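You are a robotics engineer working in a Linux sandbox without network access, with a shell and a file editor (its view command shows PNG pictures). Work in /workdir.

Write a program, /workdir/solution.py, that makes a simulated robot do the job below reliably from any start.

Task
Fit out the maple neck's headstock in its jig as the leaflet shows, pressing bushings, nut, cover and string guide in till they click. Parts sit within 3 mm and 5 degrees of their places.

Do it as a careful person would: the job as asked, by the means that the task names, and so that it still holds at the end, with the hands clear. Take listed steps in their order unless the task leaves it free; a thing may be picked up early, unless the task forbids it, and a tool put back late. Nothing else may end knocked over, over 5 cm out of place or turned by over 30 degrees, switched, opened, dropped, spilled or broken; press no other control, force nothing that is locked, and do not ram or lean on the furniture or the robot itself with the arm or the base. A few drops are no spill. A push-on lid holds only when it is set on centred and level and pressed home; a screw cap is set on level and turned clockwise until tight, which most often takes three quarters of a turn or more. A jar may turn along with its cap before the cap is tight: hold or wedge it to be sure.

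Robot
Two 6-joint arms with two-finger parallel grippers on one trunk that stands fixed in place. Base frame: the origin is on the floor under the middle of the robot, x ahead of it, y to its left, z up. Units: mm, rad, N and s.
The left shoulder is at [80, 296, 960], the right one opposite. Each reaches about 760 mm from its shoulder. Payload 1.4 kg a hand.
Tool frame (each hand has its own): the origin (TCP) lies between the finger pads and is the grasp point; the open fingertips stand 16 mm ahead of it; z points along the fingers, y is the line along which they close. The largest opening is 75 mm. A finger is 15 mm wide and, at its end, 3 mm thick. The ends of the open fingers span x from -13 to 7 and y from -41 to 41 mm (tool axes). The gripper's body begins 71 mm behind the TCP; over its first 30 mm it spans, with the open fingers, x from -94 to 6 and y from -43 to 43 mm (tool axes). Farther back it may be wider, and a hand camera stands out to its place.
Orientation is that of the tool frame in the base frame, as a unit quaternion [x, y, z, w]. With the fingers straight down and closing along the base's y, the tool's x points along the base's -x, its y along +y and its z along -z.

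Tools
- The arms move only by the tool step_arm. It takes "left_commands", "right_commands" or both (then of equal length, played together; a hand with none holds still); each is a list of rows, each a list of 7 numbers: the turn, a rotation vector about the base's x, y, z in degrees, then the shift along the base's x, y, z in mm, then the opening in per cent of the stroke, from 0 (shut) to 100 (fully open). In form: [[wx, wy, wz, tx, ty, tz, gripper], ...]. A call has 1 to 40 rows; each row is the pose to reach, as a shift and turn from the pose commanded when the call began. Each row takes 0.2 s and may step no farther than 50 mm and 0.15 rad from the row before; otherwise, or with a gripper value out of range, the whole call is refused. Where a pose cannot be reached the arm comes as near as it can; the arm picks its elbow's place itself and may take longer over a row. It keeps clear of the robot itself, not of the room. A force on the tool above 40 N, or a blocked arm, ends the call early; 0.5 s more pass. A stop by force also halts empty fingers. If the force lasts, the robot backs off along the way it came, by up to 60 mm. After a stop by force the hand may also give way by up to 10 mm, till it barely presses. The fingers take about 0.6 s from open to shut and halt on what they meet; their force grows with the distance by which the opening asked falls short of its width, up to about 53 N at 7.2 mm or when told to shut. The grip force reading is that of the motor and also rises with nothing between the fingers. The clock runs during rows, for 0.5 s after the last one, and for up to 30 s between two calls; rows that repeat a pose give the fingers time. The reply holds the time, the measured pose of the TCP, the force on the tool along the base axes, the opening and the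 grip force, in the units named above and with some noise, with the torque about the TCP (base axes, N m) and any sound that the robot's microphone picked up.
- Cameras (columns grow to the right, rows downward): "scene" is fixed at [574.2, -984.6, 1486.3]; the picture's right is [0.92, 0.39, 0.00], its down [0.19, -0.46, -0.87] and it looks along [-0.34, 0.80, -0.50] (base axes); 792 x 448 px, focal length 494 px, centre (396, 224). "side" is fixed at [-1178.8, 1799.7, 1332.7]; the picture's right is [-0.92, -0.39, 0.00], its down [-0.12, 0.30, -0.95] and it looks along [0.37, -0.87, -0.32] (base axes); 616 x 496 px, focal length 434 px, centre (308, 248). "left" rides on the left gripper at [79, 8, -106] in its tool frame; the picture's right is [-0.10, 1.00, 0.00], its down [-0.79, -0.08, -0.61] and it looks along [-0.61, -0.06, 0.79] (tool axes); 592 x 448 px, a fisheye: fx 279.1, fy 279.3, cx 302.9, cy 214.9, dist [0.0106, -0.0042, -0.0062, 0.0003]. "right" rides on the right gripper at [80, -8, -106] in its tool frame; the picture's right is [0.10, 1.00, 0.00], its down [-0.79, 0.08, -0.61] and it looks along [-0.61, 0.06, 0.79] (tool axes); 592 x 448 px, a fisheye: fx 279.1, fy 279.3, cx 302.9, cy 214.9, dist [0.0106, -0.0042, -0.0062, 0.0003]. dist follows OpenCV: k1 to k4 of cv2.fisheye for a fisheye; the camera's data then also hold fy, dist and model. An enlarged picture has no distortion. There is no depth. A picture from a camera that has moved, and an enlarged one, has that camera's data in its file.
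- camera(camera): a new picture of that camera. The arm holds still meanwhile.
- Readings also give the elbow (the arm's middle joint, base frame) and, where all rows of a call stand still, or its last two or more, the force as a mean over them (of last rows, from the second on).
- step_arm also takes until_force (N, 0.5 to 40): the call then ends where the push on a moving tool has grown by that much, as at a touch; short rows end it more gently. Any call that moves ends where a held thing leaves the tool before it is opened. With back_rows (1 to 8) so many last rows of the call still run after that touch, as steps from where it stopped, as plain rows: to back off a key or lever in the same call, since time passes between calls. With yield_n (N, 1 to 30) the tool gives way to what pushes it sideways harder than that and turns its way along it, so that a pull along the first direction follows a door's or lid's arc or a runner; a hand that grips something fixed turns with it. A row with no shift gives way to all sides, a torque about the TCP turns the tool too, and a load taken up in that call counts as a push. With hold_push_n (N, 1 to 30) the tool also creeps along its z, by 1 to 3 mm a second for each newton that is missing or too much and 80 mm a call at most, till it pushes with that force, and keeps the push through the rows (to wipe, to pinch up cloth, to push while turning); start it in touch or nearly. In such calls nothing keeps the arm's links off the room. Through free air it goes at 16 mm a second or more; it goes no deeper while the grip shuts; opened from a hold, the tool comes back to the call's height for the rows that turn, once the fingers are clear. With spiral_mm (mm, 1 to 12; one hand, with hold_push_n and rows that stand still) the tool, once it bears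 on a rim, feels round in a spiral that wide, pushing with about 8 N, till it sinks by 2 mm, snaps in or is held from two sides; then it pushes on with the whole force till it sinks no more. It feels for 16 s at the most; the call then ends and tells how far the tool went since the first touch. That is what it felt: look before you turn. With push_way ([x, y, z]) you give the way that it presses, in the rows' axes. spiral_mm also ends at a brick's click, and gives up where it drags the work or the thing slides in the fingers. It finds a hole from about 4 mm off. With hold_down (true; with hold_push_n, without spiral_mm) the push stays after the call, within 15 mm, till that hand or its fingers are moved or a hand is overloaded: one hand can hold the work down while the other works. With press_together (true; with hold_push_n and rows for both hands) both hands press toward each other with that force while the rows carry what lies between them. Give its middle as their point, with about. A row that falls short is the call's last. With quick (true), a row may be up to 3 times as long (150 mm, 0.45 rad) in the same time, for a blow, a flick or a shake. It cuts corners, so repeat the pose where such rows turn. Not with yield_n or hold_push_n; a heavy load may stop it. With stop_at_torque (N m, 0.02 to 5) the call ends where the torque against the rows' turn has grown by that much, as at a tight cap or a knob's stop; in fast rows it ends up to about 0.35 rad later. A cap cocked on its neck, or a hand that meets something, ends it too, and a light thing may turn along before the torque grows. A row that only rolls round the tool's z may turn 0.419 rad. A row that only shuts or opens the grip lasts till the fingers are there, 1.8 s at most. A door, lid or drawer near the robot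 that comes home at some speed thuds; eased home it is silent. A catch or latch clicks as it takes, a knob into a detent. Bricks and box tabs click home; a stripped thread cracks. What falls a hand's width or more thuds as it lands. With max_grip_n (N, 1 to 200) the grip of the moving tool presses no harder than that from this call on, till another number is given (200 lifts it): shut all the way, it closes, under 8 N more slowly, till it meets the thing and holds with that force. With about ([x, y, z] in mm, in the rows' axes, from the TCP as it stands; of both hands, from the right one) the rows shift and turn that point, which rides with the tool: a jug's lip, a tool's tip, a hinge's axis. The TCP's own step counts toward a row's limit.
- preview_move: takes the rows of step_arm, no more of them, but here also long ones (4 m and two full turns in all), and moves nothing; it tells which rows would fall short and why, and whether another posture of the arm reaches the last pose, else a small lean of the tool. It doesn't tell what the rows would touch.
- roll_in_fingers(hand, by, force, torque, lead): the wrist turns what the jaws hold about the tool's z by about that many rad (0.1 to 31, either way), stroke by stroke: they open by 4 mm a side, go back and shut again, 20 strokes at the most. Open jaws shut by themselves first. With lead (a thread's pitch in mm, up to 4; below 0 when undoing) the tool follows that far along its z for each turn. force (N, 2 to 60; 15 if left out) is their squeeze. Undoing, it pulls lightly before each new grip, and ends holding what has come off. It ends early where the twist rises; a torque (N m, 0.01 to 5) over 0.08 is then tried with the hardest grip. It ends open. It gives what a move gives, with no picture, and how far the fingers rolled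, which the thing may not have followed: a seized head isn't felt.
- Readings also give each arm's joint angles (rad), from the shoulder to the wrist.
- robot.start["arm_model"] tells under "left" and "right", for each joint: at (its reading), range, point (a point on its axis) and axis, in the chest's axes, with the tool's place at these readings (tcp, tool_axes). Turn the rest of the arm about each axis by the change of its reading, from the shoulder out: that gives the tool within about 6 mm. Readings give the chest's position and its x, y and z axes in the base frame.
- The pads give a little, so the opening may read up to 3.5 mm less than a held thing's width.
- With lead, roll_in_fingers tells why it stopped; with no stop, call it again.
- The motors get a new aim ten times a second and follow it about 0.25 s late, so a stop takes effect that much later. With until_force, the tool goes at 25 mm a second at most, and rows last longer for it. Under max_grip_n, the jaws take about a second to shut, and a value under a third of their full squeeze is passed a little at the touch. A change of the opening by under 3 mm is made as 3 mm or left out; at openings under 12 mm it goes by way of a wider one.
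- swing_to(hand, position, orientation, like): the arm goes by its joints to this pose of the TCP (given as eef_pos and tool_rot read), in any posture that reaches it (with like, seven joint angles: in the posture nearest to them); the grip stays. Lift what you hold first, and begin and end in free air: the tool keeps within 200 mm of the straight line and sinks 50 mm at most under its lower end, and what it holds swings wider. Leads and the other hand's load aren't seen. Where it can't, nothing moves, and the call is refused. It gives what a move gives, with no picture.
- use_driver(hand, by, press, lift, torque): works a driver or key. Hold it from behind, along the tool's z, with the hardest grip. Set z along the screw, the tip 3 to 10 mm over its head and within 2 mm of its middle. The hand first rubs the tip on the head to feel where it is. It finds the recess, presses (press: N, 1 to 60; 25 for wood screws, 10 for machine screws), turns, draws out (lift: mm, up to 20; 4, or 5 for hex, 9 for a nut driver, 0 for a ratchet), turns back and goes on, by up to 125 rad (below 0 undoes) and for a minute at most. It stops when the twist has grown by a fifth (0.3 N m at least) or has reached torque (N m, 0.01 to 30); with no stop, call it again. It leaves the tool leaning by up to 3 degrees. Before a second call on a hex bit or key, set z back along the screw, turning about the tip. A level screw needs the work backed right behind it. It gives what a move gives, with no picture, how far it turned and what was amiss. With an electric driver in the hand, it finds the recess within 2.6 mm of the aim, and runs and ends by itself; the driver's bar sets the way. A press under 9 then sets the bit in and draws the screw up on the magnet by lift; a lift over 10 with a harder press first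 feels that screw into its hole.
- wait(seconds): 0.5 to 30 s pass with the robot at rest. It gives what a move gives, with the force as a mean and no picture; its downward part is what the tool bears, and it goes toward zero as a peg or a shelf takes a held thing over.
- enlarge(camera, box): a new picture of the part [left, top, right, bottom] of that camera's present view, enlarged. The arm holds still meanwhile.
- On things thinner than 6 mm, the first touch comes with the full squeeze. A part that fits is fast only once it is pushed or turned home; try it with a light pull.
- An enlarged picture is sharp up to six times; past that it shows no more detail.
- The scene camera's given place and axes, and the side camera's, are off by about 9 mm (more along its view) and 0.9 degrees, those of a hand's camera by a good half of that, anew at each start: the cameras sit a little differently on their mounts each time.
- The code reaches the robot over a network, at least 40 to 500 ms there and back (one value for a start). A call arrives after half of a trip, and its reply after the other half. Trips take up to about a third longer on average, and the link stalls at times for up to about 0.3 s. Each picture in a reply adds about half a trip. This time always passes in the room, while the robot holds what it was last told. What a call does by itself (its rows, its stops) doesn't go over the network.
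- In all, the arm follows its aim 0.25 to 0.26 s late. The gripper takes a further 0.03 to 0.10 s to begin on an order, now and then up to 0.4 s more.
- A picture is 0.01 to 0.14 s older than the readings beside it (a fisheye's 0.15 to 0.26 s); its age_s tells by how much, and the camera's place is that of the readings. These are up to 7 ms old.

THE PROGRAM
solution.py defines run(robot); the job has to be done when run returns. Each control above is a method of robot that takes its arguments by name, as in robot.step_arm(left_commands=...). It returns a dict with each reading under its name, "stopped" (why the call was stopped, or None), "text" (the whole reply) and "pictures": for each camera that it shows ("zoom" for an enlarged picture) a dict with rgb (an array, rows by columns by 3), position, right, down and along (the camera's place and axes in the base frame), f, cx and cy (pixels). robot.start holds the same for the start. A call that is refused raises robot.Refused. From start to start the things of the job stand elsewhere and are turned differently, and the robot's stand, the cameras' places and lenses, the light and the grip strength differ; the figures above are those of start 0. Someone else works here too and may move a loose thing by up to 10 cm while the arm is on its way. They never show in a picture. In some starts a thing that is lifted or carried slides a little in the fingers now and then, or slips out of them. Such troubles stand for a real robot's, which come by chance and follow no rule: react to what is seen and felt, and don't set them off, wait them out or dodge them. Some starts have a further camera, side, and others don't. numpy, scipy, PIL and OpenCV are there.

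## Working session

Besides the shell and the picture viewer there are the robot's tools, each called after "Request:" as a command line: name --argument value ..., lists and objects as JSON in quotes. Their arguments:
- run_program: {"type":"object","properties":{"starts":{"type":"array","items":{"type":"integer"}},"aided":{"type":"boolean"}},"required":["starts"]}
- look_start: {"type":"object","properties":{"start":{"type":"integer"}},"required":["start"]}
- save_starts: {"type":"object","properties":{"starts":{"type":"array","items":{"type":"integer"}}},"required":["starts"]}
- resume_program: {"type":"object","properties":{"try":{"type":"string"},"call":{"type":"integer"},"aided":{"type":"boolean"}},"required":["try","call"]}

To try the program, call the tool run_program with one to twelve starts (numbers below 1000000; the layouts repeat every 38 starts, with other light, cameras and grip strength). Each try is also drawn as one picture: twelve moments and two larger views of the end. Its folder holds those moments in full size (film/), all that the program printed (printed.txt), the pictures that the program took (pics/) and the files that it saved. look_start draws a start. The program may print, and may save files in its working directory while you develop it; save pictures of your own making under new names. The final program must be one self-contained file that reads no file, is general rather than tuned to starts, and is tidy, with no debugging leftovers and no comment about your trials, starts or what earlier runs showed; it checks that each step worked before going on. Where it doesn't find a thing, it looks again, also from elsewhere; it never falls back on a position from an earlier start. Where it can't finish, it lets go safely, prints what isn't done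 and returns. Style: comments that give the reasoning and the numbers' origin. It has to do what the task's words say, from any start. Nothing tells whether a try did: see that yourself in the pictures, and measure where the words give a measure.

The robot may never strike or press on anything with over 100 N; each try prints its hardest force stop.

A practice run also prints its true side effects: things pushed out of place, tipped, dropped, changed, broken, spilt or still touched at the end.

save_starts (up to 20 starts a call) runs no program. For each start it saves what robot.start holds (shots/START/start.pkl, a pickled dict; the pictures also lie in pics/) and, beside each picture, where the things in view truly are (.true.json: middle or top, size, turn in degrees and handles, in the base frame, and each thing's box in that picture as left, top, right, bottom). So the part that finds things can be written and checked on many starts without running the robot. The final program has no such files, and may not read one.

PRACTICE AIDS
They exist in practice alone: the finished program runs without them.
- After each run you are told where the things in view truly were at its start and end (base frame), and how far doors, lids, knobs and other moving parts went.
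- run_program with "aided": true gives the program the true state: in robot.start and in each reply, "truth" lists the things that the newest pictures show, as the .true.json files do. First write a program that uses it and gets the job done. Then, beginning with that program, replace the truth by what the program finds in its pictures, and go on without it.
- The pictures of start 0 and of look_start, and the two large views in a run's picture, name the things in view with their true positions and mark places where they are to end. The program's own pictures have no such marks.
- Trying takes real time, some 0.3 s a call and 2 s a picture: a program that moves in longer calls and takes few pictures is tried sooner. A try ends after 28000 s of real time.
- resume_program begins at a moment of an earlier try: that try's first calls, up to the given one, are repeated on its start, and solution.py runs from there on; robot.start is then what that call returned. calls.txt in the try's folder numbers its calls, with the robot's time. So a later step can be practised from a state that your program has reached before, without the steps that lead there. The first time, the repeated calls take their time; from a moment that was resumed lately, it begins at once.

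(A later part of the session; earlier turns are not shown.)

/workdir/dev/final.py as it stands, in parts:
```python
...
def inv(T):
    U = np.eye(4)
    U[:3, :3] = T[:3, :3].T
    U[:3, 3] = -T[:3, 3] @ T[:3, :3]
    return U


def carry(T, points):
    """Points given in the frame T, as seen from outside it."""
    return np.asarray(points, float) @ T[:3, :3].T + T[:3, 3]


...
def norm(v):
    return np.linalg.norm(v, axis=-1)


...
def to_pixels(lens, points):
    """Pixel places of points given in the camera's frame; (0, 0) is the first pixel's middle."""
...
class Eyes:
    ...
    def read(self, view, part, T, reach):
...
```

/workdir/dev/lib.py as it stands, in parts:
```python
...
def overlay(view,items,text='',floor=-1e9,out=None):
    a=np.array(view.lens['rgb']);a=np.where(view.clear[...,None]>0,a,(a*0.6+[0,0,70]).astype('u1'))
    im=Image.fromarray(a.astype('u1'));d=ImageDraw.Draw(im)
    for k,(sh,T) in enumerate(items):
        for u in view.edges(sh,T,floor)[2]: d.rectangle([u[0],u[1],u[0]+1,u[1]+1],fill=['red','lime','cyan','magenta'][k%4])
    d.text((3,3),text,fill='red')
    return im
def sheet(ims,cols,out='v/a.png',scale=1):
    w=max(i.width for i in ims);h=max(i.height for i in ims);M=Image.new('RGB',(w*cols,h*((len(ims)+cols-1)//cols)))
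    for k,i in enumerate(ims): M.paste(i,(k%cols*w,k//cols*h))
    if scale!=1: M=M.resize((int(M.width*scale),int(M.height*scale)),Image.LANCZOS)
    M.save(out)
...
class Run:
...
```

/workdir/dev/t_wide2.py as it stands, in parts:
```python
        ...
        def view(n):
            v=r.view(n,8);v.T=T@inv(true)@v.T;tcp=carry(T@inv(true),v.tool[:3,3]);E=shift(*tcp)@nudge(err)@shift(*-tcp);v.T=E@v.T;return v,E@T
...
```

Request:
run_program --starts '[600,601,602,603,604,605,606,607]' --aided true

```text
start 600: the program ran to its end; ended at 1959 s after 957 calls; force stops 0; side effects: none; picture: runs/067_start600/film.png
truly, at the start (base frame, mm): fretted maple neck middle [376.0, 63.0, 753.0], turned -90.0 degrees; gold machine head middle [479.0, -59.0, 760.0], turned -61.0 degrees; gold machine head middle [472.0, 37.0, 760.0], turned 106.0 degrees; gold machine head middle [519.0, -269.0, 760.0], turned 9.0 degrees; gold machine head middle [458.0, -346.0, 760.0], turned -111.0 degrees; gold machine head middle [476.0, -133.0, 760.0], turned -118.0 degrees; gold machine head middle [504.0, -212.0, 760.0], turned -72.0 degrees; gold bushing middle [464.0, 405.0, 757.0], turned -90.0 degrees; gold bushing middle [467.0, 360.0, 757.0], turned -101.0 degrees; gold bushing middle [482.0, 324.0, 757.0], turned -93.0 degrees; gold bushing middle [467.0, 283.0, 757.0], turned -91.0 degrees; gold bushing middle [483.0, 247.0, 757.0], turned -89.0 degrees; gold bushing middle [479.0, 205.0, 757.0], turned -94.0 degrees; truss rod cover middle [475.0, 165.0, 753.0], turned -90.0 degrees; silver string guide middle [475.0, 123.0, 753.0], turned -90.0 degrees; white string nut middle [475.0, 93.0, 757.0], turned -91.0 degrees
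truly, at the end (base frame, mm): fretted maple neck middle [575.0, 52.0, 784.0], turned -90.0 degrees; gold machine head middle [609.0, -203.0, 777.0], turned -90.0 degrees; gold machine head middle [541.0, -203.0, 777.0], turned 90.0 degrees; gold machine head middle [541.0, -165.0, 777.0], turned 90.0 degrees; gold machine head middle [609.0, -165.0, 777.0], turned -90.0 degrees; gold machine head middle [541.0, -241.0, 777.0], turned 90.0 degrees; gold machine head middle [609.0, -241.0, 777.0], turned -90.0 degrees; gold bushing middle [555.0, -165.0, 783.0], turned -126.0 degrees; gold bushing middle [597.0, -241.0, 783.0], turned -160.0 degrees; gold bushing middle [597.0, -165.0, 783.0], turned 161.0 degrees; gold bushing middle [555.0, -203.0, 783.0], turned -165.0 degrees; gold bushing middle [597.0, -203.0, 783.0], turned -120.0 degrees; gold bushing middle [555.0, -241.0, 783.0], turned -75.0 degrees; truss rod cover middle [575.0, -127.0, 783.0], turned -90.0 degrees; silver string guide middle [576.0, -184.0, 786.0], turned -88.0 degrees; white string nut middle [575.0, -88.0, 797.0], turned 90.0 degrees
The headstock is fitted out.
calls 957 pics 221 real 1361 s cpu 192 s

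start 601: the program ran to its end; ended at 2294 s after 1051 calls; force stops 0; side effects: none; picture: runs/067_start601/film.png
truly, at the start (base frame, mm): fretted maple neck middle [376.0, -79.0, 753.0], turned -91.0 degrees; gold machine head middle [464.0, -146.0, 760.0], turned 51.0 degrees; gold machine head middle [472.0, -217.0, 760.0], turned -114.0 degrees; gold machine head middle [470.0, -356.0, 760.0], turned -7.0 degrees; gold machine head middle [467.0, -302.0, 760.0], turned -95.0 degrees; gold machine head middle [569.0, -455.0, 760.0], turned -116.0 degrees; gold machine head middle [505.0, -434.0, 760.0], turned -156.0 degrees; gold bushing middle [465.0, 246.0, 757.0], turned -97.0 degrees; gold bushing middle [465.0, 208.0, 757.0], turned -92.0 degrees; gold bushing middle [470.0, 169.0, 757.0], turned -85.0 degrees; gold bushing middle [463.0, 134.0, 757.0], turned -84.0 degrees; gold bushing middle [475.0, 102.0, 757.0], turned -90.0 degrees; gold bushing middle [463.0, 70.0, 757.0], turned -95.0 degrees; truss rod cover middle [475.0, 15.0, 753.0], turned -90.0 degrees; silver string guide middle [475.0, -27.0, 753.0], turned -90.0 degrees; white string nut middle [475.0, -63.0, 757.0], turned -90.0 degrees
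truly, at the end (base frame, mm): fretted maple neck middle [574.0, -98.0, 784.0], turned -90.0 degrees; gold machine head middle [541.0, -315.0, 777.0], turned 90.0 degrees; gold machine head middle [541.0, -391.0, 777.0], turned 90.0 degrees; gold machine head middle [541.0, -353.0, 777.0], turned 90.0 degrees; gold machine head middle [609.0, -315.0, 777.0], turned -90.0 degrees; gold machine head middle [609.0, -353.0, 777.0], turned -90.0 degrees; gold machine head middle [609.0, -391.0, 777.0], turned -90.0 degrees; gold bushing middle [553.0, -315.0, 783.0], turned -173.0 degrees; gold bushing middle [553.0, -353.0, 783.0], turned 179.0 degrees; gold bushing middle [553.0, -391.0, 783.0], turned -170.0 degrees; gold bushing middle [595.0, -391.0, 783.0], turned 170.0 degrees; gold bushing middle [595.0, -353.0, 783.0], turned -120.0 degrees; gold bushing middle [595.0, -315.0, 783.0], turned -98.0 degrees; truss rod cover middle [574.0, -277.0, 783.0], turned -91.0 degrees; silver string guide middle [574.0, -334.0, 786.0], turned -59.0 degrees; white string nut middle [574.0, -238.0, 797.0], turned -90.0 degrees
The headstock is fitted out.
calls 1051 pics 270 real 1580 s cpu 236 s

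start 602: the program ran to its end; ended at 2054 s after 966 calls; force stops 0; side effects: none; picture: runs/067_start602/film.png
truly, at the start (base frame, mm): fretted maple neck middle [336.0, -22.0, 753.0], turned -89.0 degrees; gold machine head middle [426.0, -122.0, 760.0], turned 21.0 degrees; gold machine head middle [267.0, -156.0, 760.0], turned 6.0 degrees; gold machine head middle [418.0, -224.0, 760.0], turned -92.0 degrees; gold machine head middle [414.0, -278.0, 760.0], turned -32.0 degrees; gold machine head middle [484.0, -416.0, 760.0], turned 4.0 degrees; gold machine head middle [444.0, -347.0, 760.0], turned -91.0 degrees; gold bushing middle [421.0, 308.0, 757.0], turned -83.0 degrees; gold bushing middle [433.0, 261.0, 757.0], turned -93.0 degrees; gold bushing middle [432.0, 224.0, 757.0], turned -91.0 degrees; gold bushing middle [434.0, 182.0, 757.0], turned -100.0 degrees; gold bushing middle [425.0, 152.0, 757.0], turned -90.0 degrees; gold bushing middle [434.0, 114.0, 757.0], turned -93.0 degrees; truss rod cover middle [425.0, 65.0, 753.0], turned -90.0 degrees; silver string guide middle [425.0, 23.0, 753.0], turned -90.0 degrees; white string nut middle [425.0, -13.0, 757.0], turned -90.0 degrees
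truly, at the end (base frame, mm): fretted maple neck middle [525.0, -48.0, 784.0], turned -90.0 degrees; gold machine head middle [491.0, -303.0, 777.0], turned 90.0 degrees; gold machine head middle [559.0, -341.0, 777.0], turned -90.0 degrees; gold machine head middle [559.0, -265.0, 777.0], turned -90.0 degrees; gold machine head middle [559.0, -303.0, 777.0], turned -90.0 degrees; gold machine head middle [491.0, -265.0, 777.0], turned 90.0 degrees; gold machine head middle [491.0, -341.0, 777.0], turned 90.0 degrees; gold bushing middle [504.0, -303.0, 783.0], turned -128.0 degrees; gold bushing middle [504.0, -265.0, 783.0], turned -108.0 degrees; gold bushing middle [546.0, -341.0, 783.0], turned 180.0 degrees; gold bushing middle [504.0, -341.0, 783.0], turned -158.0 degrees; gold bushing middle [546.0, -303.0, 783.0], turned -135.0 degrees; gold bushing middle [546.0, -265.0, 783.0], turned -62.0 degrees; truss rod cover middle [525.0, -227.0, 783.0], turned -89.0 degrees; silver string guide middle [525.0, -284.0, 786.0], turned -178.0 degrees; white string nut middle [525.0, -188.0, 797.0], turned -90.0 degrees
Trouble with the bushings: the bushing is not well in the fingers.
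The headstock is fitted out.
calls 966 pics 263 real 1560 s cpu 294 s

start 603: the program ran to its end; ended at 3303 s after 1807 calls; force stops 0; side effects: none; picture: runs/067_start603/film.png
truly, at the start (base frame, mm): fretted maple neck middle [374.0, -68.0, 753.0], turned -92.0 degrees; gold machine head middle [494.0, -126.0, 760.0], turned 20.0 degrees; gold machine head middle [493.0, -199.0, 760.0], turned 32.0 degrees; gold machine head middle [496.0, -335.0, 760.0], turned -102.0 degrees; gold machine head middle [493.0, -483.0, 760.0], turned 35.0 degrees; gold machine head middle [346.0, -443.0, 760.0], turned 134.0 degrees; gold machine head middle [485.0, -405.0, 760.0], turned -4.0 degrees; gold bushing middle [483.0, 253.0, 757.0], turned -84.0 degrees; gold bushing middle [482.0, 220.0, 757.0], turned 148.0 degrees; gold bushing middle [465.0, 169.0, 757.0], turned -92.0 degrees; gold bushing middle [475.0, 139.0, 757.0], turned -90.0 degrees; gold bushing middle [475.0, 102.0, 757.0], turned -90.0 degrees; gold bushing middle [481.0, 53.0, 757.0], turned -82.0 degrees; truss rod cover middle [475.0, 15.0, 753.0], turned -90.0 degrees; silver string guide middle [475.0, -27.0, 753.0], turned -90.0 degrees; white string nut middle [475.0, -63.0, 757.0], turned -90.0 degrees
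truly, at the end (base frame, mm): fretted maple neck middle [576.0, -97.0, 784.0], turned -90.0 degrees; gold machine head middle [609.0, -353.0, 777.0], turned -90.0 degrees; gold machine head middle [541.0, -391.0, 777.0], turned 90.0 degrees; gold machine head middle [609.0, -315.0, 777.0], turned -90.0 degrees; gold machine head middle [541.0, -315.0, 777.0], turned 90.0 degrees; gold machine head middle [541.0, -353.0, 777.0], turned 90.0 degrees; gold machine head middle [609.0, -391.0, 777.0], turned -90.0 degrees; gold bushing middle [555.0, -390.0, 783.0], turned 64.0 degrees; gold bushing middle [597.0, -390.0, 783.0], turned 179.0 degrees; gold bushing middle [597.0, -352.0, 783.0], turned -165.0 degrees; gold bushing middle [597.0, -314.0, 783.0], turned -171.0 degrees; truss rod cover middle [556.0, -129.0, 757.0], turned -88.0 degrees; silver string guide middle [475.0, -27.0, 753.0], turned -90.0 degrees; white string nut middle [576.0, -237.0, 797.0], turned -90.0 degrees; black lead middle [390.0, -595.0, 743.0]; red lead middle [475.0, -596.0, 743.0]
Trouble with the nut: the nut does not stand in its hole.
Trouble with the truss rod cover: no truss rod cover is to be found where the hands can take it.
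Trouble with the truss rod cover: no truss rod cover is to be found where the hands can take it.
Trouble with the truss rod cover: no truss rod cover is to be found where the hands can take it.
Trouble with the truss rod cover: no truss rod cover is to be found where the hands can take it.
Not done: the truss rod cover, the string guide
calls 1807 pics 451 real 2440 s cpu 431 s

start 604: the program crashed; ended at 5188 s after 2200 calls; force stops 0; side effects: none; picture: runs/067_start604/film.png
truly, at the start (base frame, mm): fretted maple neck middle [311.0, -88.0, 753.0], turned -92.0 degrees; gold machine head middle [432.0, -358.0, 760.0], turned 38.0 degrees; gold machine head middle [434.0, -235.0, 760.0], turned 153.0 degrees; gold machine head middle [408.0, -288.0, 760.0], turned -89.0 degrees; gold machine head middle [401.0, -135.0, 760.0], turned 178.0 degrees; gold machine head middle [430.0, -485.0, 760.0], turned 15.0 degrees; gold machine head middle [424.0, -408.0, 760.0], turned 94.0 degrees; gold bushing middle [416.0, 264.0, 757.0], turned -92.0 degrees; gold bushing middle [412.0, 218.0, 757.0], turned -86.0 degrees; gold bushing middle [437.0, 171.0, 757.0], turned -94.0 degrees; gold bushing middle [425.0, 139.0, 757.0], turned -90.0 degrees; gold bushing middle [418.0, 100.0, 757.0], turned -92.0 degrees; gold bushing middle [438.0, 61.0, 757.0], turned -87.0 degrees; truss rod cover middle [425.0, 15.0, 753.0], turned -90.0 degrees; silver string guide middle [425.0, -27.0, 753.0], turned -90.0 degrees; white string nut middle [425.0, -63.0, 757.0], turned -90.0 degrees
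truly, at the end (base frame, mm): fretted maple neck middle [526.0, -98.0, 784.0], turned -90.0 degrees; gold machine head middle [491.0, -391.0, 777.0], turned 90.0 degrees; gold machine head middle [491.0, -353.0, 777.0], turned 90.0 degrees; gold machine head middle [559.0, -315.0, 777.0], turned -90.0 degrees; gold machine head middle [559.0, -353.0, 777.0], turned -90.0 degrees; gold machine head middle [559.0, -391.0, 777.0], turned -90.0 degrees; gold machine head middle [491.0, -315.0, 777.0], turned 90.0 degrees; gold bushing middle [505.0, -315.0, 783.0], turned 178.0 degrees; gold bushing middle [505.0, -391.0, 783.0], turned -60.0 degrees; truss rod cover middle [425.0, 15.0, 753.0], turned -90.0 degrees; white string nut middle [405.0, -185.0, 745.0], turned 14.0 degrees; leaflet middle [760.0, -136.0, 873.0], turned -93.0 degrees; red lead middle [425.0, -596.0, 743.0]; black lead middle [340.0, -595.0, 743.0]; yellow lead middle [511.0, -596.0, 743.0]; blue lead middle [596.0, -596.0, 743.0]
Trouble with the nut: the right hand is kept from its place.
Trouble with the nut: the right hand is kept from its place.
calls 2201 pics 534 real 4044 s cpu 1413 s
dev call limit

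start 605: the program ran to its end; ended at 2601 s after 1051 calls; force stops 0; side effects: none; picture: runs/067_start605/film.png
truly, at the start (base frame, mm): fretted maple neck middle [416.0, -90.0, 753.0], turned -90.0 degrees; gold machine head middle [524.0, -81.0, 760.0], turned 44.0 degrees; gold machine head middle [524.0, -162.0, 760.0], turned 143.0 degrees; gold machine head middle [523.0, -254.0, 760.0], turned -3.0 degrees; gold machine head middle [573.0, -450.0, 760.0], turned -113.0 degrees; gold machine head middle [537.0, -339.0, 760.0], turned 74.0 degrees; gold machine head middle [568.0, -391.0, 760.0], turned 83.0 degrees; gold bushing middle [518.0, 313.0, 757.0], turned -96.0 degrees; gold bushing middle [518.0, 269.0, 757.0], turned -98.0 degrees; gold bushing middle [525.0, 226.0, 757.0], turned -90.0 degrees; gold bushing middle [515.0, 195.0, 757.0], turned -91.0 degrees; gold bushing middle [525.0, 152.0, 757.0], turned -90.0 degrees; gold bushing middle [514.0, 109.0, 757.0], turned -85.0 degrees; truss rod cover middle [525.0, 65.0, 753.0], turned -90.0 degrees; silver string guide middle [525.0, 23.0, 753.0], turned -90.0 degrees; white string nut middle [525.0, -13.0, 757.0], turned -90.0 degrees
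truly, at the end (base frame, mm): fretted maple neck middle [625.0, -48.0, 784.0], turned -90.0 degrees; gold machine head middle [659.0, -341.0, 777.0], turned -90.0 degrees; gold machine head middle [591.0, -341.0, 777.0], turned 90.0 degrees; gold machine head middle [659.0, -303.0, 777.0], turned -90.0 degrees; gold machine head middle [659.0, -265.0, 777.0], turned -90.0 degrees; gold machine head middle [591.0, -303.0, 777.0], turned 90.0 degrees; gold machine head middle [591.0, -265.0, 777.0], turned 90.0 degrees; gold bushing middle [604.0, -303.0, 783.0], turned -138.0 degrees; gold bushing middle [646.0, -341.0, 783.0], turned 172.0 degrees; gold bushing middle [604.0, -341.0, 783.0], turned -109.0 degrees; gold bushing middle [604.0, -265.0, 783.0], turned -91.0 degrees; gold bushing middle [646.0, -303.0, 783.0], turned 179.0 degrees; gold bushing middle [646.0, -265.0, 783.0], turned -132.0 degrees; truss rod cover middle [525.0, 65.0, 753.0], turned -90.0 degrees; silver string guide middle [525.0, 23.0, 753.0], turned -90.0 degrees; white string nut middle [421.0, -137.0, 761.0], turned 55.0 degrees
Trouble with the nut: no nut is to be found where the hands can take it.
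Trouble with the nut: no nut is to be found where the hands can take it.
Trouble with the nut: no nut is to be found where the hands can take it.
Trouble with the nut: no nut is to be found where the hands can take it.
Trouble with the nut: no nut is to be found where the hands can take it.
Not done: the nut, the truss rod cover, the string guide
calls 1051 pics 405 real 2005 s cpu 523 s

start 606: the program ran to its end; ended at 3170 s after 1433 calls; force stops 0; side effects: none; picture: runs/067_start606/film.png
truly, at the start (base frame, mm): fretted maple neck middle [254.0, -20.0, 753.0], turned -90.0 degrees; gold machine head middle [354.0, -96.0, 760.0], turned -84.0 degrees; gold machine head middle [381.0, -50.0, 760.0], turned -112.0 degrees; gold machine head middle [344.0, -180.0, 760.0], turned 91.0 degrees; gold machine head middle [354.0, -251.0, 760.0], turned -92.0 degrees; gold machine head middle [349.0, -320.0, 760.0], turned 33.0 degrees; gold machine head middle [318.0, -439.0, 760.0], turned -33.0 degrees; gold bushing middle [362.0, 309.0, 757.0], turned -94.0 degrees; gold bushing middle [371.0, 271.0, 757.0], turned -93.0 degrees; gold bushing middle [367.0, 227.0, 757.0], turned -75.0 degrees; gold bushing middle [375.0, 189.0, 757.0], turned -90.0 degrees; gold bushing middle [361.0, 152.0, 757.0], turned -90.0 degrees; gold bushing middle [367.0, 117.0, 757.0], turned -85.0 degrees; truss rod cover middle [375.0, 65.0, 753.0], turned -90.0 degrees; silver string guide middle [375.0, 23.0, 753.0], turned -90.0 degrees; white string nut middle [375.0, -13.0, 757.0], turned -90.0 degrees
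truly, at the end (base frame, mm): fretted maple neck middle [475.0, -48.0, 784.0], turned -90.0 degrees; gold machine head middle [509.0, -265.0, 777.0], turned -90.0 degrees; gold machine head middle [509.0, -341.0, 777.0], turned -90.0 degrees; gold machine head middle [441.0, -303.0, 777.0], turned 90.0 degrees; gold machine head middle [441.0, -265.0, 777.0], turned 90.0 degrees; gold machine head middle [441.0, -341.0, 777.0], turned 90.0 degrees; gold machine head middle [509.0, -303.0, 777.0], turned -90.0 degrees; gold bushing middle [454.0, -341.0, 783.0], turned -52.0 degrees; gold bushing middle [454.0, -303.0, 783.0], turned 29.0 degrees; gold bushing middle [454.0, -265.0, 783.0], turned -180.0 degrees; gold bushing middle [496.0, -340.0, 783.0], turned -179.0 degrees; gold bushing middle [496.0, -302.0, 783.0], turned -119.0 degrees; gold bushing middle [496.0, -264.0, 783.0], turned -54.0 degrees; truss rod cover middle [475.0, -227.0, 783.0], turned -89.0 degrees; silver string guide middle [280.0, 16.0, 745.0], turned 34.0 degrees; white string nut middle [475.0, -188.0, 797.0], turned 90.0 degrees
Trouble with the nut: no nut is to be found where the hands can take it.
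Trouble with the string guide: swing_to was refused: it found no way there; nothing moved.
Trouble with the string guide: swing_to was refused: it found no way there; nothing moved.
Trouble with the string guide: the string guide is no longer where it was.
Trouble with the string guide: a move was stopped: the hand did not get there.
Not done: the string guide
calls 1433 pics 463 real 2528 s cpu 752 s

start 607: the program ran to its end; ended at 1970 s after 888 calls; force stops 0; side effects: none; picture: runs/067_start607/film.png
truly, at the start (base frame, mm): fretted maple neck middle [313.0, -82.0, 753.0], turned -91.0 degrees; gold machine head middle [475.0, -44.0, 760.0], turned 180.0 degrees; gold machine head middle [413.0, -196.0, 760.0], turned -73.0 degrees; gold machine head middle [476.0, -474.0, 760.0], turned 71.0 degrees; gold machine head middle [424.0, -311.0, 760.0], turned 171.0 degrees; gold machine head middle [405.0, -139.0, 760.0], turned -70.0 degrees; gold machine head middle [392.0, -448.0, 760.0], turned 176.0 degrees; gold bushing middle [414.0, 262.0, 757.0], turned -90.0 degrees; gold bushing middle [436.0, 230.0, 757.0], turned -90.0 degrees; gold bushing middle [432.0, 181.0, 757.0], turned -81.0 degrees; gold bushing middle [428.0, 148.0, 757.0], turned -102.0 degrees; gold bushing middle [425.0, 102.0, 757.0], turned -90.0 degrees; gold bushing middle [417.0, 60.0, 757.0], turned -94.0 degrees; truss rod cover middle [425.0, 15.0, 753.0], turned -90.0 degrees; silver string guide middle [425.0, -27.0, 753.0], turned -90.0 degrees; white string nut middle [425.0, -63.0, 757.0], turned -90.0 degrees
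truly, at the end (base frame, mm): fretted maple neck middle [525.0, -98.0, 784.0], turned -90.0 degrees; gold machine head middle [491.0, -353.0, 777.0], turned 90.0 degrees; gold machine head middle [559.0, -315.0, 777.0], turned -90.0 degrees; gold machine head middle [491.0, -315.0, 777.0], turned 90.0 degrees; gold machine head middle [559.0, -391.0, 777.0], turned -90.0 degrees; gold machine head middle [491.0, -391.0, 777.0], turned 90.0 degrees; gold machine head middle [559.0, -353.0, 777.0], turned -90.0 degrees; gold bushing middle [504.0, -353.0, 783.0], turned -134.0 degrees; gold bushing middle [504.0, -391.0, 783.0], turned -74.0 degrees; gold bushing middle [546.0, -391.0, 783.0], turned -156.0 degrees; gold bushing middle [546.0, -353.0, 783.0], turned -146.0 degrees; gold bushing middle [546.0, -315.0, 783.0], turned -150.0 degrees; gold bushing middle [504.0, -315.0, 783.0], turned 29.0 degrees; truss rod cover middle [425.0, 15.0, 753.0], turned -90.0 degrees; silver string guide middle [425.0, -27.0, 753.0], turned -90.0 degrees; white string nut middle [444.0, -87.0, 745.0], turned -93.0 degrees
Trouble with the nut: no nut is to be found where the hands can take it.
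Trouble with the nut: no nut is to be found where the hands can take it.
Trouble with the nut: no nut is to be found where the hands can take it.
Trouble with the nut: no nut is to be found where the hands can take it.
Trouble with the nut: no nut is to be found where the hands can take it.
Not done: the nut, the truss rod cover, the string guide
calls 888 pics 223 real 1531 s cpu 282 s
```

```bash
cd /workdir; for s in 607 605; do echo == $s; awk '/^DROP nut/{f=1} f' runs/067_start$s/dev.txt | grep -v "^   hint\|^  File\|^    \|^Traceback\|^   #" | cut -c1-170 | head -24; done; echo == 604;  awk '/^DROP nut/{f=1} f' runs/067_start604/dev.txt | grep -v "^   hint\|^  File\|^    \|^Traceback\|^   #" | cut -c1-170 | head -60
```

```text
== 607
DROP nut [455.16 -93.62 836.03]
MISHAP a move was stopped: the held thing left the tool
   see nut [430.25 -65.44 756.13 -45.76  -5.56  -3.02] 0.05 250
scan right [455.91 -93.07 740.  ] 10
   inspect nut [457.16 -93.49 739.96  -0.     0.1   -3.58] [456.71 -93.15 739.96   0.12   0.16  -3.59] lean 0 0.92 0.82
   see nut [430.13 -65.71 756.05 -46.57  -5.68  -2.49] 0.05 250
scan right [457.16 -93.49 740.  ] 10
   inspect nut [457.1  -93.08 740.01   0.12   0.03  -3.57] [456.9  -93.51 740.     0.11   0.12  -3.58] lean 0 0.82 0.92
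Trouble with the nut: no nut is to be found where the hands can take it.
<run_path>.Hopeless: no nut is to be found where the hands can take it
   see nut [430.66 -65.83 756.09 -46.53  -5.52  -2.52] 0.06 250
scan right [457.1  -93.08 740.  ] 10
   inspect nut [457.01 -93.84 740.01  -0.     0.07  -3.53] [456.83 -93.1  739.99   0.11   0.17  -3.53] lean 0 0.92 0.81
Trouble with the nut: no nut is to be found where the hands can take it.
<run_path>.Hopeless: no nut is to be found where the hands can take it
   see nut [430.64 -66.49 756.23 -45.86  -6.2   -3.91] 0.05 251
scan right [457.01 -93.84 740.  ] 10
   inspect nut [456.82 -93.41 740.     0.01   0.11  -3.6 ] [456.84 -93.07 740.     0.12   0.14  -3.52] lean 0 0.92 0.82
Trouble with the nut: no nut is to be found where the hands can take it.
<run_path>.Hopeless: no nut is to be found where the hands can take it
   see nut [430.34 -66.6  756.48 -46.11  -6.72  -3.5 ] 0.05 250
scan right [456.82 -93.41 740.  ] 10
   inspect nut [456.85 -93.58 739.94  -0.01   0.14  -3.65] [457.09 -93.23 739.95   0.12   0.16  -3.59] lean 0 0.92 0.83
Trouble with the nut: no nut is to be found where the hands can take it.
== 605
DROP nut [557.3  -84.95 831.26]
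MISHAP a move was stopped: the held thing left the tool
scan right [561.82 -83.91 740.  ] 10
   inspect nut [560.47 -83.1  756.71  -8.92 161.15  -3.88] [560.82 -83.57 756.85  -8.9  160.55   1.46] lean 161 0.94 0.82
move nut [560.47 -83.1  756.71  -8.92 161.15  -3.88] cost 14.84 right [ 433.13 -207.63  762.49   52.06  123.76  -27.55] False tilt 176 lean 161
   see nut [559.99 -83.16 757.1   -8.51 159.62  -1.12] 1.00 180
   land 1 [0.76 0.26 0.64] [0. 0. 0.]
   grip [-0.31 -0.02  0.08] 4.9
   held [ -1.06   0.23  -0.77  -4.6  -10.07   2.03] 0.96 83
scan right [ 433.39 -208.35  740.  ] 10
   inspect nut [ 434.67 -210.73  750.81  -69.02 -166.21    0.  ] [ 434.85 -210.8   750.81  -68.9  -166.25    0.05] lean 180 1.00 0.98
move nut [ 434.67 -210.73  750.81  -69.02 -166.21    0.  ] cost 13.02 right [ 409.59 -132.89  761.68  113.48  -33.97  104.03] False tilt 140 lean 180
   see nut [ 434.11 -210.64  750.8   -69.05 -166.19   -0.  ] 1.00 161
   land 2 [-0.45 -0.84 -0.08] [ 1.11 -0.22  0.96]
   grip [ 0.18  1.45 -0.06] 5.1
   held [ 0.48  0.12  0.04  0.95  0.85 -0.22] 0.69 51
scan right [ 409.79 -130.85  740.  ] 10
   inspect nut [ 605.73  -33.37  799.45    1.34 -123.71 -126.85] [ 605.73  -33.37  799.45    1.34 -123.71 -126.85] lean 89 0.70 0.00
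   inspect nut [ 605.73  -33.37  799.45    1.34 -123.71 -126.85] [ 605.73  -33.37  799.45    1.34 -123.71 -126.85] lean 89 0.70 0.00
   inspect nut [ 605.73  -33.37  799.45    1.34 -123.71 -126.85] [ 605.73  -33.37  799.45    1.34 -123.71 -126.85] lean 89 0.70 0.00
   inspect nut [684.74  76.84 740.    -0.    -0.02   0.53] [683.81  78.8  740.    -0.01  -0.03   0.65] lean 0 0.47 0.49
   inspect nut [598.94  55.68 806.8  180.     0.81   0.04] [ 598.85   55.27  806.79 -180.     -0.84   -0.07] lean 180 0.65 0.65
move nut [598.94  55.68 806.8  180.     0.81   0.04] cost 13.93 right [ 398.97 -125.9   763.09 -128.16   38.38   89.69] False tilt 130 lean 180
   see nut [ 600.62   62.76  806.79 -179.95   -1.77   -0.04] 0.14 111
== 604
DROP nut [ 524.29 -232.82  828.68]
MISHAP a move was stopped: the held thing left the tool
   see nut [ 524.05 -233.4   793.88    0.22   -0.12    0.84] 0.67 249
   line [-1.73  0.58 -0.22 -0.13  0.07 -0.32] 0.99 72
   seated nut [-0.76 -1.14  0.02  0.29 -0.22  0.02] 0.39 153
   see nut [ 525.51 -233.72  795.92    5.07   -5.15    2.56] 0.56 250
   line [-1.51  0.41 -0.21 -0.07  0.04 -0.26] 0.97 73
   seated nut [-0.41  0.38  0.02 -0.11 -0.12 -0.55] 0.06 152
   see nut [ 525.39 -238.17  796.2     2.42   -6.84   -0.97] 0.65 250
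   line [-1.55  0.78 -0.53  0.08  0.05 -0.29] 0.98 101
   seated nut [-0.14  0.02 -0.01  0.09  0.04  0.01] 0.64 224
   see nut [ 524.75 -234.02  793.88    0.21   -0.12    0.95] 0.66 251
MISHAP the nut does not stand in its hole
   see nut [ 522.21 -238.1   796.13   47.78    0.54    0.51] 0.30 251
   see nut [ 523.79 -233.42  793.88    0.23   -0.12    0.67] 0.67 249
move nut [ 523.79 -233.42  793.88    0.23   -0.12    0.67] cost 1.38 right [ 526.04 -234.    791.88    0.19   -0.12    0.95] True tilt 10 lean 0
   see nut [ 523.23 -233.54  793.88    0.27   -0.12    0.67] 0.65 249
   land 2 [1.26 0.74 0.44] [-0.19  0.12  1.02]
   grip [-0.69  0.44 -0.28] 0.0
MISHAP the nut is not well in the fingers
   see nut [ 523.36 -233.66  796.2   -46.14   -0.81    0.55] 0.30 251
   see nut [ 521.71 -238.45  796.52   47.29   -0.33    0.9 ] 0.30 250
scan right [ 522.41 -233.94  740.  ] 10
   inspect nut [ 522.99 -224.68  808.8     4.65 -179.94   -0.  ] [ 521.26 -225.68  808.8    -7.12  179.86   -0.  ] lean 180 0.59 0.00
   inspect nut [ 537.36 -232.79  760.8  -179.91   -1.11    0.01] [ 536.87 -233.35  762.96 -177.17    2.52  -10.93] lean 180 0.93 0.47
   inspect nut [ 537.36 -232.79  760.8  -179.91   -1.11    0.01] [ 536.87 -233.35  762.96 -177.17    2.52  -10.93] lean 180 0.93 0.47
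scan right [ 424.69 -209.98  740.  ] 10
   inspect nut [ 535.3  -272.32  788.78   71.88   67.67   68.99] [ 534.76 -273.53  788.24   69.82   68.14   69.17] lean 91 0.30 0.73
   inspect nut [ 518.21 -103.77  808.81   -1.53  179.96    0.  ] [ 518.62 -106.1   808.81   -1.49  179.95    0.01] lean 180 0.75 0.12
   inspect nut [520.76 -95.86 800.76  92.04   1.27   0.15] [520.4  -94.79 802.69  93.58  -0.04   2.33] lean 92 0.57 0.55
   inspect nut [520.76 -95.86 800.76  92.04   1.27   0.15] [520.4  -94.79 802.69  93.58  -0.04   2.33] lean 92 0.57 0.55
scan right [ 427.59 -409.96  740.  ] 10
   inspect nut [ 524.01 -294.43  788.29   -2.94 -126.99 -126.42] [ 524.14 -293.27  788.1     3.82  125.01  129.14] lean 90 0.90 0.90
move nut [ 524.01 -294.43  788.29   -2.94 -126.99 -126.42] cost 12.23 right [ 413.97 -153.1   741.41   23.71   34.29  110.24] False tilt 70 lean 90
   see nut [ 523.96 -293.96  788.3     1.64  132.38  120.83] 0.95 195
   land 2 [ 0.24  0.68 -1.15] [-0.45 -0.43 -1.03]
   grip [-1.22 -1.15  0.89] 41.9
   held [ 0.01  0.13  0.51 -9.48  0.45 -0.04] 0.85 130
scan right [ 410.68 -153.53  740.  ] 10
   inspect nut [ 410.35 -153.79  743.5    58.91   89.98   82.02] [ 410.82 -153.47  742.46   54.61   84.25   86.33] lean 95 0.99 0.96
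move nut [ 410.35 -153.79  743.5    58.91   89.98   82.02] cost 15.23 right [342.97 -28.71 758.8   79.33 -51.2   32.72] False tilt 95 lean 95
   see nut [ 410.98 -153.83  743.08   55.61   86.58   84.56] 0.99 194
   land 3 [ 0.08  1.3  -0.93] [-1.2  -0.37 -1.38]
   grip [-1.56 -3.    0.51] 10.1
   held [ 0.73  0.42  0.13 -9.69 -0.37  1.03] 0.96 82
scan right [336.47 -34.97 740.  ] 10
   inspect nut [345.88 -40.43 743.4   10.84 124.08 123.66] [345.9  -39.79 743.14  11.49 121.06 125.17] lean 90 0.98 0.72
move nut [345.88 -40.43 743.4   10.84 124.08 123.66] cost 5.04 left [308.27  51.08 739.93   2.34  14.84 164.99] False tilt 40 lean 90
   see nut [344.7  -40.42 742.84   9.96 119.97 125.58] 0.67 178
   land 3 [-1.14 -0.85 -0.79] [-0.67 -0.67 -0.54]
   grip [-0.07  0.14  0.79] 41.7
   held [-0.12  0.43 -0.07  2.5   0.8  -1.84] 0.64 187
scan left [307.28  47.79 740.  ] 10
   inspect nut [ 307.6    49.72  750.81  -22.51 -178.58    0.  ] [ 308.47   49.76  750.83  -22.92 -178.5    -0.04] lean 180 0.84 1.00
move nut [ 307.6    49.72  750.81  -22.51 -178.58    0.  ] cost 13.07 right [315.62  -8.25 761.71 127.42 -11.23 116.77] False tilt 145 lean 180
   see nut [ 308.44   50.32  750.79  -23.1  -178.49    0.  ] 0.98 161
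   land 2 [-0.23  0.05  0.14] [-0.5  -0.86 -3.  ]
   grip [-0.16  0.09 -0.28] 4.9
   ASTRAY
MISHAP a move was stopped: the hand did not get there
```

```bash
cd /workdir && F='^   hint\|^  File\|^    \|^Traceback\|^   #\|^<run\|^   held\|^   land\|^   line\|^scan'; echo == 604;  awk '/^DROP nut/{f=1} f' runs/067_start604/dev.txt | grep -v "$F" | cut -c1-150 | sed -n 44,75p; echo == 605;  awk '/^DROP nut/{f=1} f' runs/067_start605/dev.txt | grep -v "$F" | cut -c1-150 | sed -n 18,40p; echo == 603;  awk '/^DROP truss/{f=1} f' runs/067_start603/dev.txt | grep -v "$F" | cut -c1-150 | head -12; echo == 606;  awk '/^DROP string/{f=1} f' runs/067_start606/dev.txt | grep -v "$F" | cut -c1-150 | head -40
```

```text
== 604
   inspect nut [310.36 -27.23 743.2   35.43 110.31 105.16] [310.8  -27.27 745.1   43.46 110.66 108.22] lean 93 1.00 0.98
move nut [310.36 -27.23 743.2   35.43 110.31 105.16] cost 12.57 left [326.57  42.37 740.68  23.87 -17.94 -71.27] False tilt 53 lean 93
   see nut [309.23 -28.43 742.61  33.29 105.19 109.06] 0.97 174
   grip [0.48 0.79 1.13] 41.9
   inspect nut [316.46  39.51 743.6   62.09  82.1   82.05] [316.93  39.   743.84  62.96  85.93  77.27] lean 91 0.93 0.96
move nut [316.46  39.51 743.6   62.09  82.1   82.05] cost 12.11 left [309.23 -34.53 741.41  39.78  12.71  36.38] False tilt 66 lean 91
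   see nut [316.34  39.46 743.6   58.28  78.15  84.12] 1.00 192
   grip [ 0.7  -0.98  0.25] 41.9
   inspect nut [309.23 -36.74 743.76  85.94  30.71  26.82] [309.89 -36.29 743.44  89.75  31.1   24.62] lean 90 1.00 0.94
move nut [309.23 -36.74 743.76  85.94  30.71  26.82] cost 5.23 right [ 418.52 -151.21  740.13    6.4    10.03  109.68] False tilt 50 lean 90
   see nut [310.04 -37.62 742.82  84.79  28.    29.21] 0.81 249
MISHAP the right hand is kept from its place
   inspect nut [309.55 -36.6  743.66  86.25  30.44  27.22] [310.54 -36.16 743.51  90.47  31.12  24.8 ] lean 90 1.00 0.94
move nut [309.55 -36.6  743.66  86.25  30.44  27.22] cost 4.08 right [ 407.86 -163.15  740.11   10.32   -0.5    -9.47] False tilt 40 lean 90
   see nut [309.97 -37.5  742.96  86.38  29.33  28.83] 0.71 171
MISHAP the right hand is kept from its place
   inspect nut [ 316.32  -45.19  743.64   32.92 -105.57 -105.12] [ 316.72  -45.19  742.91   35.27 -106.53 -105.92] lean 90 1.00 0.95
move nut [ 316.32  -45.19  743.64   32.92 -105.57 -105.12] cost 3.59 left [308.25  51.05 739.92   2.24  13.69 165.44] False tilt 40 lean 90
   see nut [ 314.99  -44.54  743.01   36.62 -110.64 -102.15] 0.89 158
   grip [0.82 1.44 1.24] 41.9
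Trouble with the nut: the right hand is kept from its place.
   inspect nut [309.    47.81 740.01   0.05   0.   165.93] [309.26  48.08 740.05   0.18  -0.03 165.61] lean 0 0.79 0.93
move nut [309.    47.81 740.01   0.05   0.   165.93] cost 0.36 right [ 526.04 -234.    791.88    0.19   -0.12    0.95] True tilt 5 lean 0
   see nut [309.99  48.24 740.     0.01   0.14 165.84] 0.94 171
   grip [-0.27  0.24  2.18] 4.8
   base [-0.47  0.02 -0.26 -0.04  0.13 -0.21] 1.00 74
   touch  [-0.86 -1.    0.93] [-4.5   0.53  0.03]
   slide  [-0.1   8.6   1.13] [-3.83  0.18 -0.23]
   right  [ 1.13 11.48  1.19] [2.45 0.01 0.25]
   sink   [1.68 7.84 1.48] [ 1.56 -0.4  -0.03]
   base [-0.17  0.16 -0.03 -0.04  0.13 -0.18] 0.99 73
   touch  [-0.33 -0.89 -0.1 ] [-4.63  0.77  0.1 ]
== 605
   see nut [ 597.07   62.11  806.8  -179.96   -0.66   -0.04] 0.14 110
MISHAP the nut is no longer where it was
   inspect nut [ 791.77   61.73  750.8  -180.     -0.23    0.  ] [792.04  60.66 750.8  179.95   4.14  -0.  ] lean 180 0.02 0.02
   inspect nut [622.73 128.18 796.65  11.25  11.59  88.82] [621.77 130.08 796.64   6.59   7.73  81.93] lean 15 0.71 0.40
   inspect nut [623.02 120.87 796.61  11.44  11.49  89.75] [622.82 121.39 796.64  11.42  11.48  90.27] lean 15 0.71 0.69
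   inspect nut [606.78 255.29 806.8   -0.94 179.99  -0.11] [606.4  257.44 807.74   1.4  177.14 -18.72] lean 180 0.48 0.79
   inspect nut [612.82 254.8  800.75  94.9   -0.15  10.94] [610.46 255.35 801.75  95.31  -0.27  15.16] lean 95 0.95 0.87
Trouble with the nut: no nut is to be found where the hands can take it.
   inspect nut [ 602.92  198.1   799.55    0.4  -127.49 -125.54] [ 602.92  198.1   799.55    0.4  -127.49 -125.54] lean 91 0.80 0.00
   inspect nut [ 602.92  198.1   799.55    0.4  -127.49 -125.54] [ 602.92  198.1   799.55    0.4  -127.49 -125.54] lean 91 0.80 0.00
   inspect nut [ 602.92  198.1   799.55    0.4  -127.49 -125.54] [ 602.92  198.1   799.55    0.4  -127.49 -125.54] lean 91 0.80 0.00
   inspect nut [614.31 266.85 799.91  92.19   0.17   5.04] [612.35 265.81 800.46 100.69  -0.57   1.8 ] lean 92 0.92 0.83
Trouble with the nut: no nut is to be found where the hands can take it.
   inspect nut [641.83 278.15 760.8   -0.98 179.99   0.01] [ 640.1   280.42  761.8     2.89 -174.99   34.53] lean 180 0.93 0.74
Trouble with the nut: no nut is to be found where the hands can take it.
   inspect nut [613.12 278.24 799.67  93.23  -0.44   5.96] [612.5  277.59 799.12  93.49  -1.63   2.52] lean 93 0.94 0.92
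Trouble with the nut: no nut is to be found where the hands can take it.
   inspect nut [607.94 227.34 800.88  -2.96 122.94 123.92] [607.94 227.34 800.88  -2.96 122.94 123.92] lean 89 0.94 0.00
   inspect nut [607.94 227.34 800.88  -2.96 122.94 123.92] [607.94 227.34 800.88  -2.96 122.94 123.92] lean 89 0.94 0.00
   inspect nut [607.94 227.34 800.88  -2.96 122.94 123.92] [607.94 227.34 800.88  -2.96 122.94 123.92] lean 89 0.94 0.00
   inspect nut [612.45 275.61 799.42  87.78  -0.56   1.51] [611.78 275.16 800.13  89.06  -2.63   1.48] lean 88 0.97 0.79
move nut [612.45 275.61 799.42  87.78  -0.56   1.51] cost 14.50 left [407.99  -2.17 745.46  86.54 -25.27 -39.54] False tilt 88 lean 88
   see nut [608.97 266.65 799.45  92.66  -0.16   1.55] 0.83 148
== 603
DROP truss rod cover [ 526.02 -117.25  831.9 ]
MISHAP a move was stopped: the held thing left the tool
   inspect truss rod cover [ 549.01 -109.49  755.29   39.18   14.85   35.45] [ 550.71 -110.49  755.38   41.64   13.37   34.46] lean 41 0.84 0.44
   inspect truss rod cover [ 560.81 -115.49  763.25  124.86   12.83 -126.55] [ 559.94 -115.45  762.95  122.16   12.22 -130.1 ] lean 90 0.76 0.80
   inspect truss rod cover [ 548.76 -121.47  761.92   -2.39   88.64    2.22] [ 547.37 -120.18  764.04   -2.38   99.56    5.18] lean 89 0.43 0.59
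   inspect truss rod cover [ 560.09 -115.67  763.08  123.25   12.2  -128.16] [ 559.94 -115.58  762.82  121.57   11.34 -130.53] lean 88 0.72 0.62
Trouble with the truss rod cover: no truss rod cover is to be found where the hands can take it.
   inspect truss rod cover [ 543.88 -115.21  761.35   -4.11   80.15   -4.27] [ 545.48 -116.65  760.48   -3.42   77.78   -1.17] lean 80 0.59 0.39
   inspect truss rod cover [ 560.45 -115.37  762.74  120.86   11.92 -130.14] [ 560.25 -114.27  762.17  120.08   -0.98 -130.43] lean 86 0.71 0.61
Trouble with the truss rod cover: no truss rod cover is to be found where the hands can take it.
   inspect truss rod cover [ 578.82 -106.39  796.      0.04    0.11 -179.18] [ 578.82 -106.39  796.      0.04    0.11 -179.18] lean 0 0.78 0.00
   inspect truss rod cover [ 566.02  -70.83  807.63  118.86    6.43 -132.65] [ 566.02  -70.83  807.63  118.86    6.43 -132.65] lean 84 0.76 0.00
== 606
DROP string guide [385.74 -16.05 831.85]
MISHAP a move was stopped: the held thing left the tool
   see string guide [370.1   12.08 744.18 -11.01  -5.65  -0.98] 0.67 176
move string guide [370.1   12.08 744.18 -10.98  -5.7   -1.49] cost 0.43 right [ 467.86 -293.25  777.06    0.08    0.03  -75.85] True tilt 15 lean 12
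   see string guide [373.95   8.1  744.53 -21.67  -7.91  -4.32] 0.60 184
   see string guide [370.18  12.31 744.18 -10.49  -6.8   -0.64] 0.65 176
   grip [-0.81 -0.2   0.82] 10.3
   wider [ 0.55 -7.41 -0.33 -0.01  0.05  0.  ] 0.28 127 [-0.94 -1.15  1.5   0.03 -0.14 -0.02] 0.67 55
   base [-0.94 -1.15  1.5   0.03 -0.14 -0.02] 0.67 55
   touch  [-1.35 -0.52 -5.67] [-0.25 15.29 -0.03]
   slide  [ 9.37  0.46 -4.75] [-0.1  12.68  0.46]
   right  [ 5.03 -4.8  -7.57] [-0.88 -0.59 -0.42]
   sink   [-0.32 -3.14 -8.8 ] [-0.63 -0.01 -0.2 ]
   seated string guide [-0.28  0.65  0.01 -0.28 -0.11 -0.  ] 0.23 175
   see string guide [ 462.17 -295.05  779.27   -3.68   -7.58  -75.67] 0.46 184
   seated string guide [ 0.53  0.05 -0.02 -0.03  0.17 -0.  ] 0.14 174
   see string guide [ 462.98 -291.56  779.39   14.7     3.88  -75.66] 0.57 184
   seated string guide [ 0.28  0.71  0.06 -0.33  0.09  0.  ] 0.10 175
   see string guide [ 459.64 -291.32  779.32    6.37    7.68  -75.69] 0.56 175
MISHAP the string guide does not stand in its hole
   see string guide [ 463.43 -292.18  779.31    8.16   -2.39  -75.74] 0.64 184
move string guide [ 463.43 -292.18  779.31    8.16   -2.38  -75.9 ] cost 0.77 right [ 467.86 -293.25  777.06    0.07   -0.03   14.15] True tilt 20 lea
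   see string guide [ 465.1  -287.2   779.3     8.17   -2.4   -75.89] 0.45 182
   see string guide [ 462.97 -292.41  779.31    8.17   -2.37  -75.91] 0.61 184
   grip [-0.45 -0.93 -1.22] 10.4
   base [ 0.33  0.03 -0.17 -0.04  0.09  0.07] 0.98 58
   touch  [-2.22  1.85 -6.32] [13.37  7.66  0.07]
   slide  [ 3.45 -7.15 -2.35] [11.36  6.89  0.21]
   right  [-1.   -4.64 -5.46] [-0.86  0.04 -0.54]
   sink   [-1.27 -3.13 -5.91] [-0.55  0.2  -0.41]
   seated string guide [ 0.29  0.18 -0.02  0.33 -0.18 -0.  ] 0.25 174
   see string guide [ 464.93 -297.71  779.47  -10.27    3.89   14.17] 0.58 175
   seated string guide [-0.13  0.57 -0.01  0.27  0.1  -0.  ] 0.37 174
   see string guide [ 467.71 -292.28  779.46   11.06   -6.36   14.11] 0.54 184
   seated string guide [-0.71  0.12 -0.06 -0.54 -0.12  0.  ] 0.26 175
   see string guide [ 467.82 -298.2   779.4    -3.92  -10.95   14.02] 0.73 184
MISHAP the string guide does not stand in its hole
   see string guide [ 465.15 -295.99  779.05    0.05   -0.04   14.15] 0.60 176
   see string guide [ 464.68 -296.13  779.06    0.08    0.02  -75.84] 0.55 175
   see string guide [ 464.65 -293.84  779.29    6.4     5.55  -45.77] 0.59 174
```

```bash
cd /workdir && cat > dev/t2.py <<'E'
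exec(open('/workdir/dev/q.py').read())
ims=[]
for s,sh,P in ((607,'NUT',(457,-93,745)),(605,'NUT',(421,-137,761)),(603,'COVER',(556,-129,757)),(606,'GUIDE',(280,16,745))):
    r=Run('/workdir/runs/067_start%d'%s)
    c=[]
    for n,v in r.info.items():
        u=to_pixels(v['lens'],carry(inv(v['T']),np.array(P,float)))
        sc=v['lens']['f']/norm(v['T'][:3,3]-P)
        if 150<u[0]<440 and 150<u[1]<440 and sc>3: c.append(n)
    for n in c[-2:] : ims.append(overlay(r.view(n,1.5),[],'%d %d'%(s,n)))
sheet(ims,4,scale=.55)
E
python3 dev/t2.py
```

```text
(no output)
```

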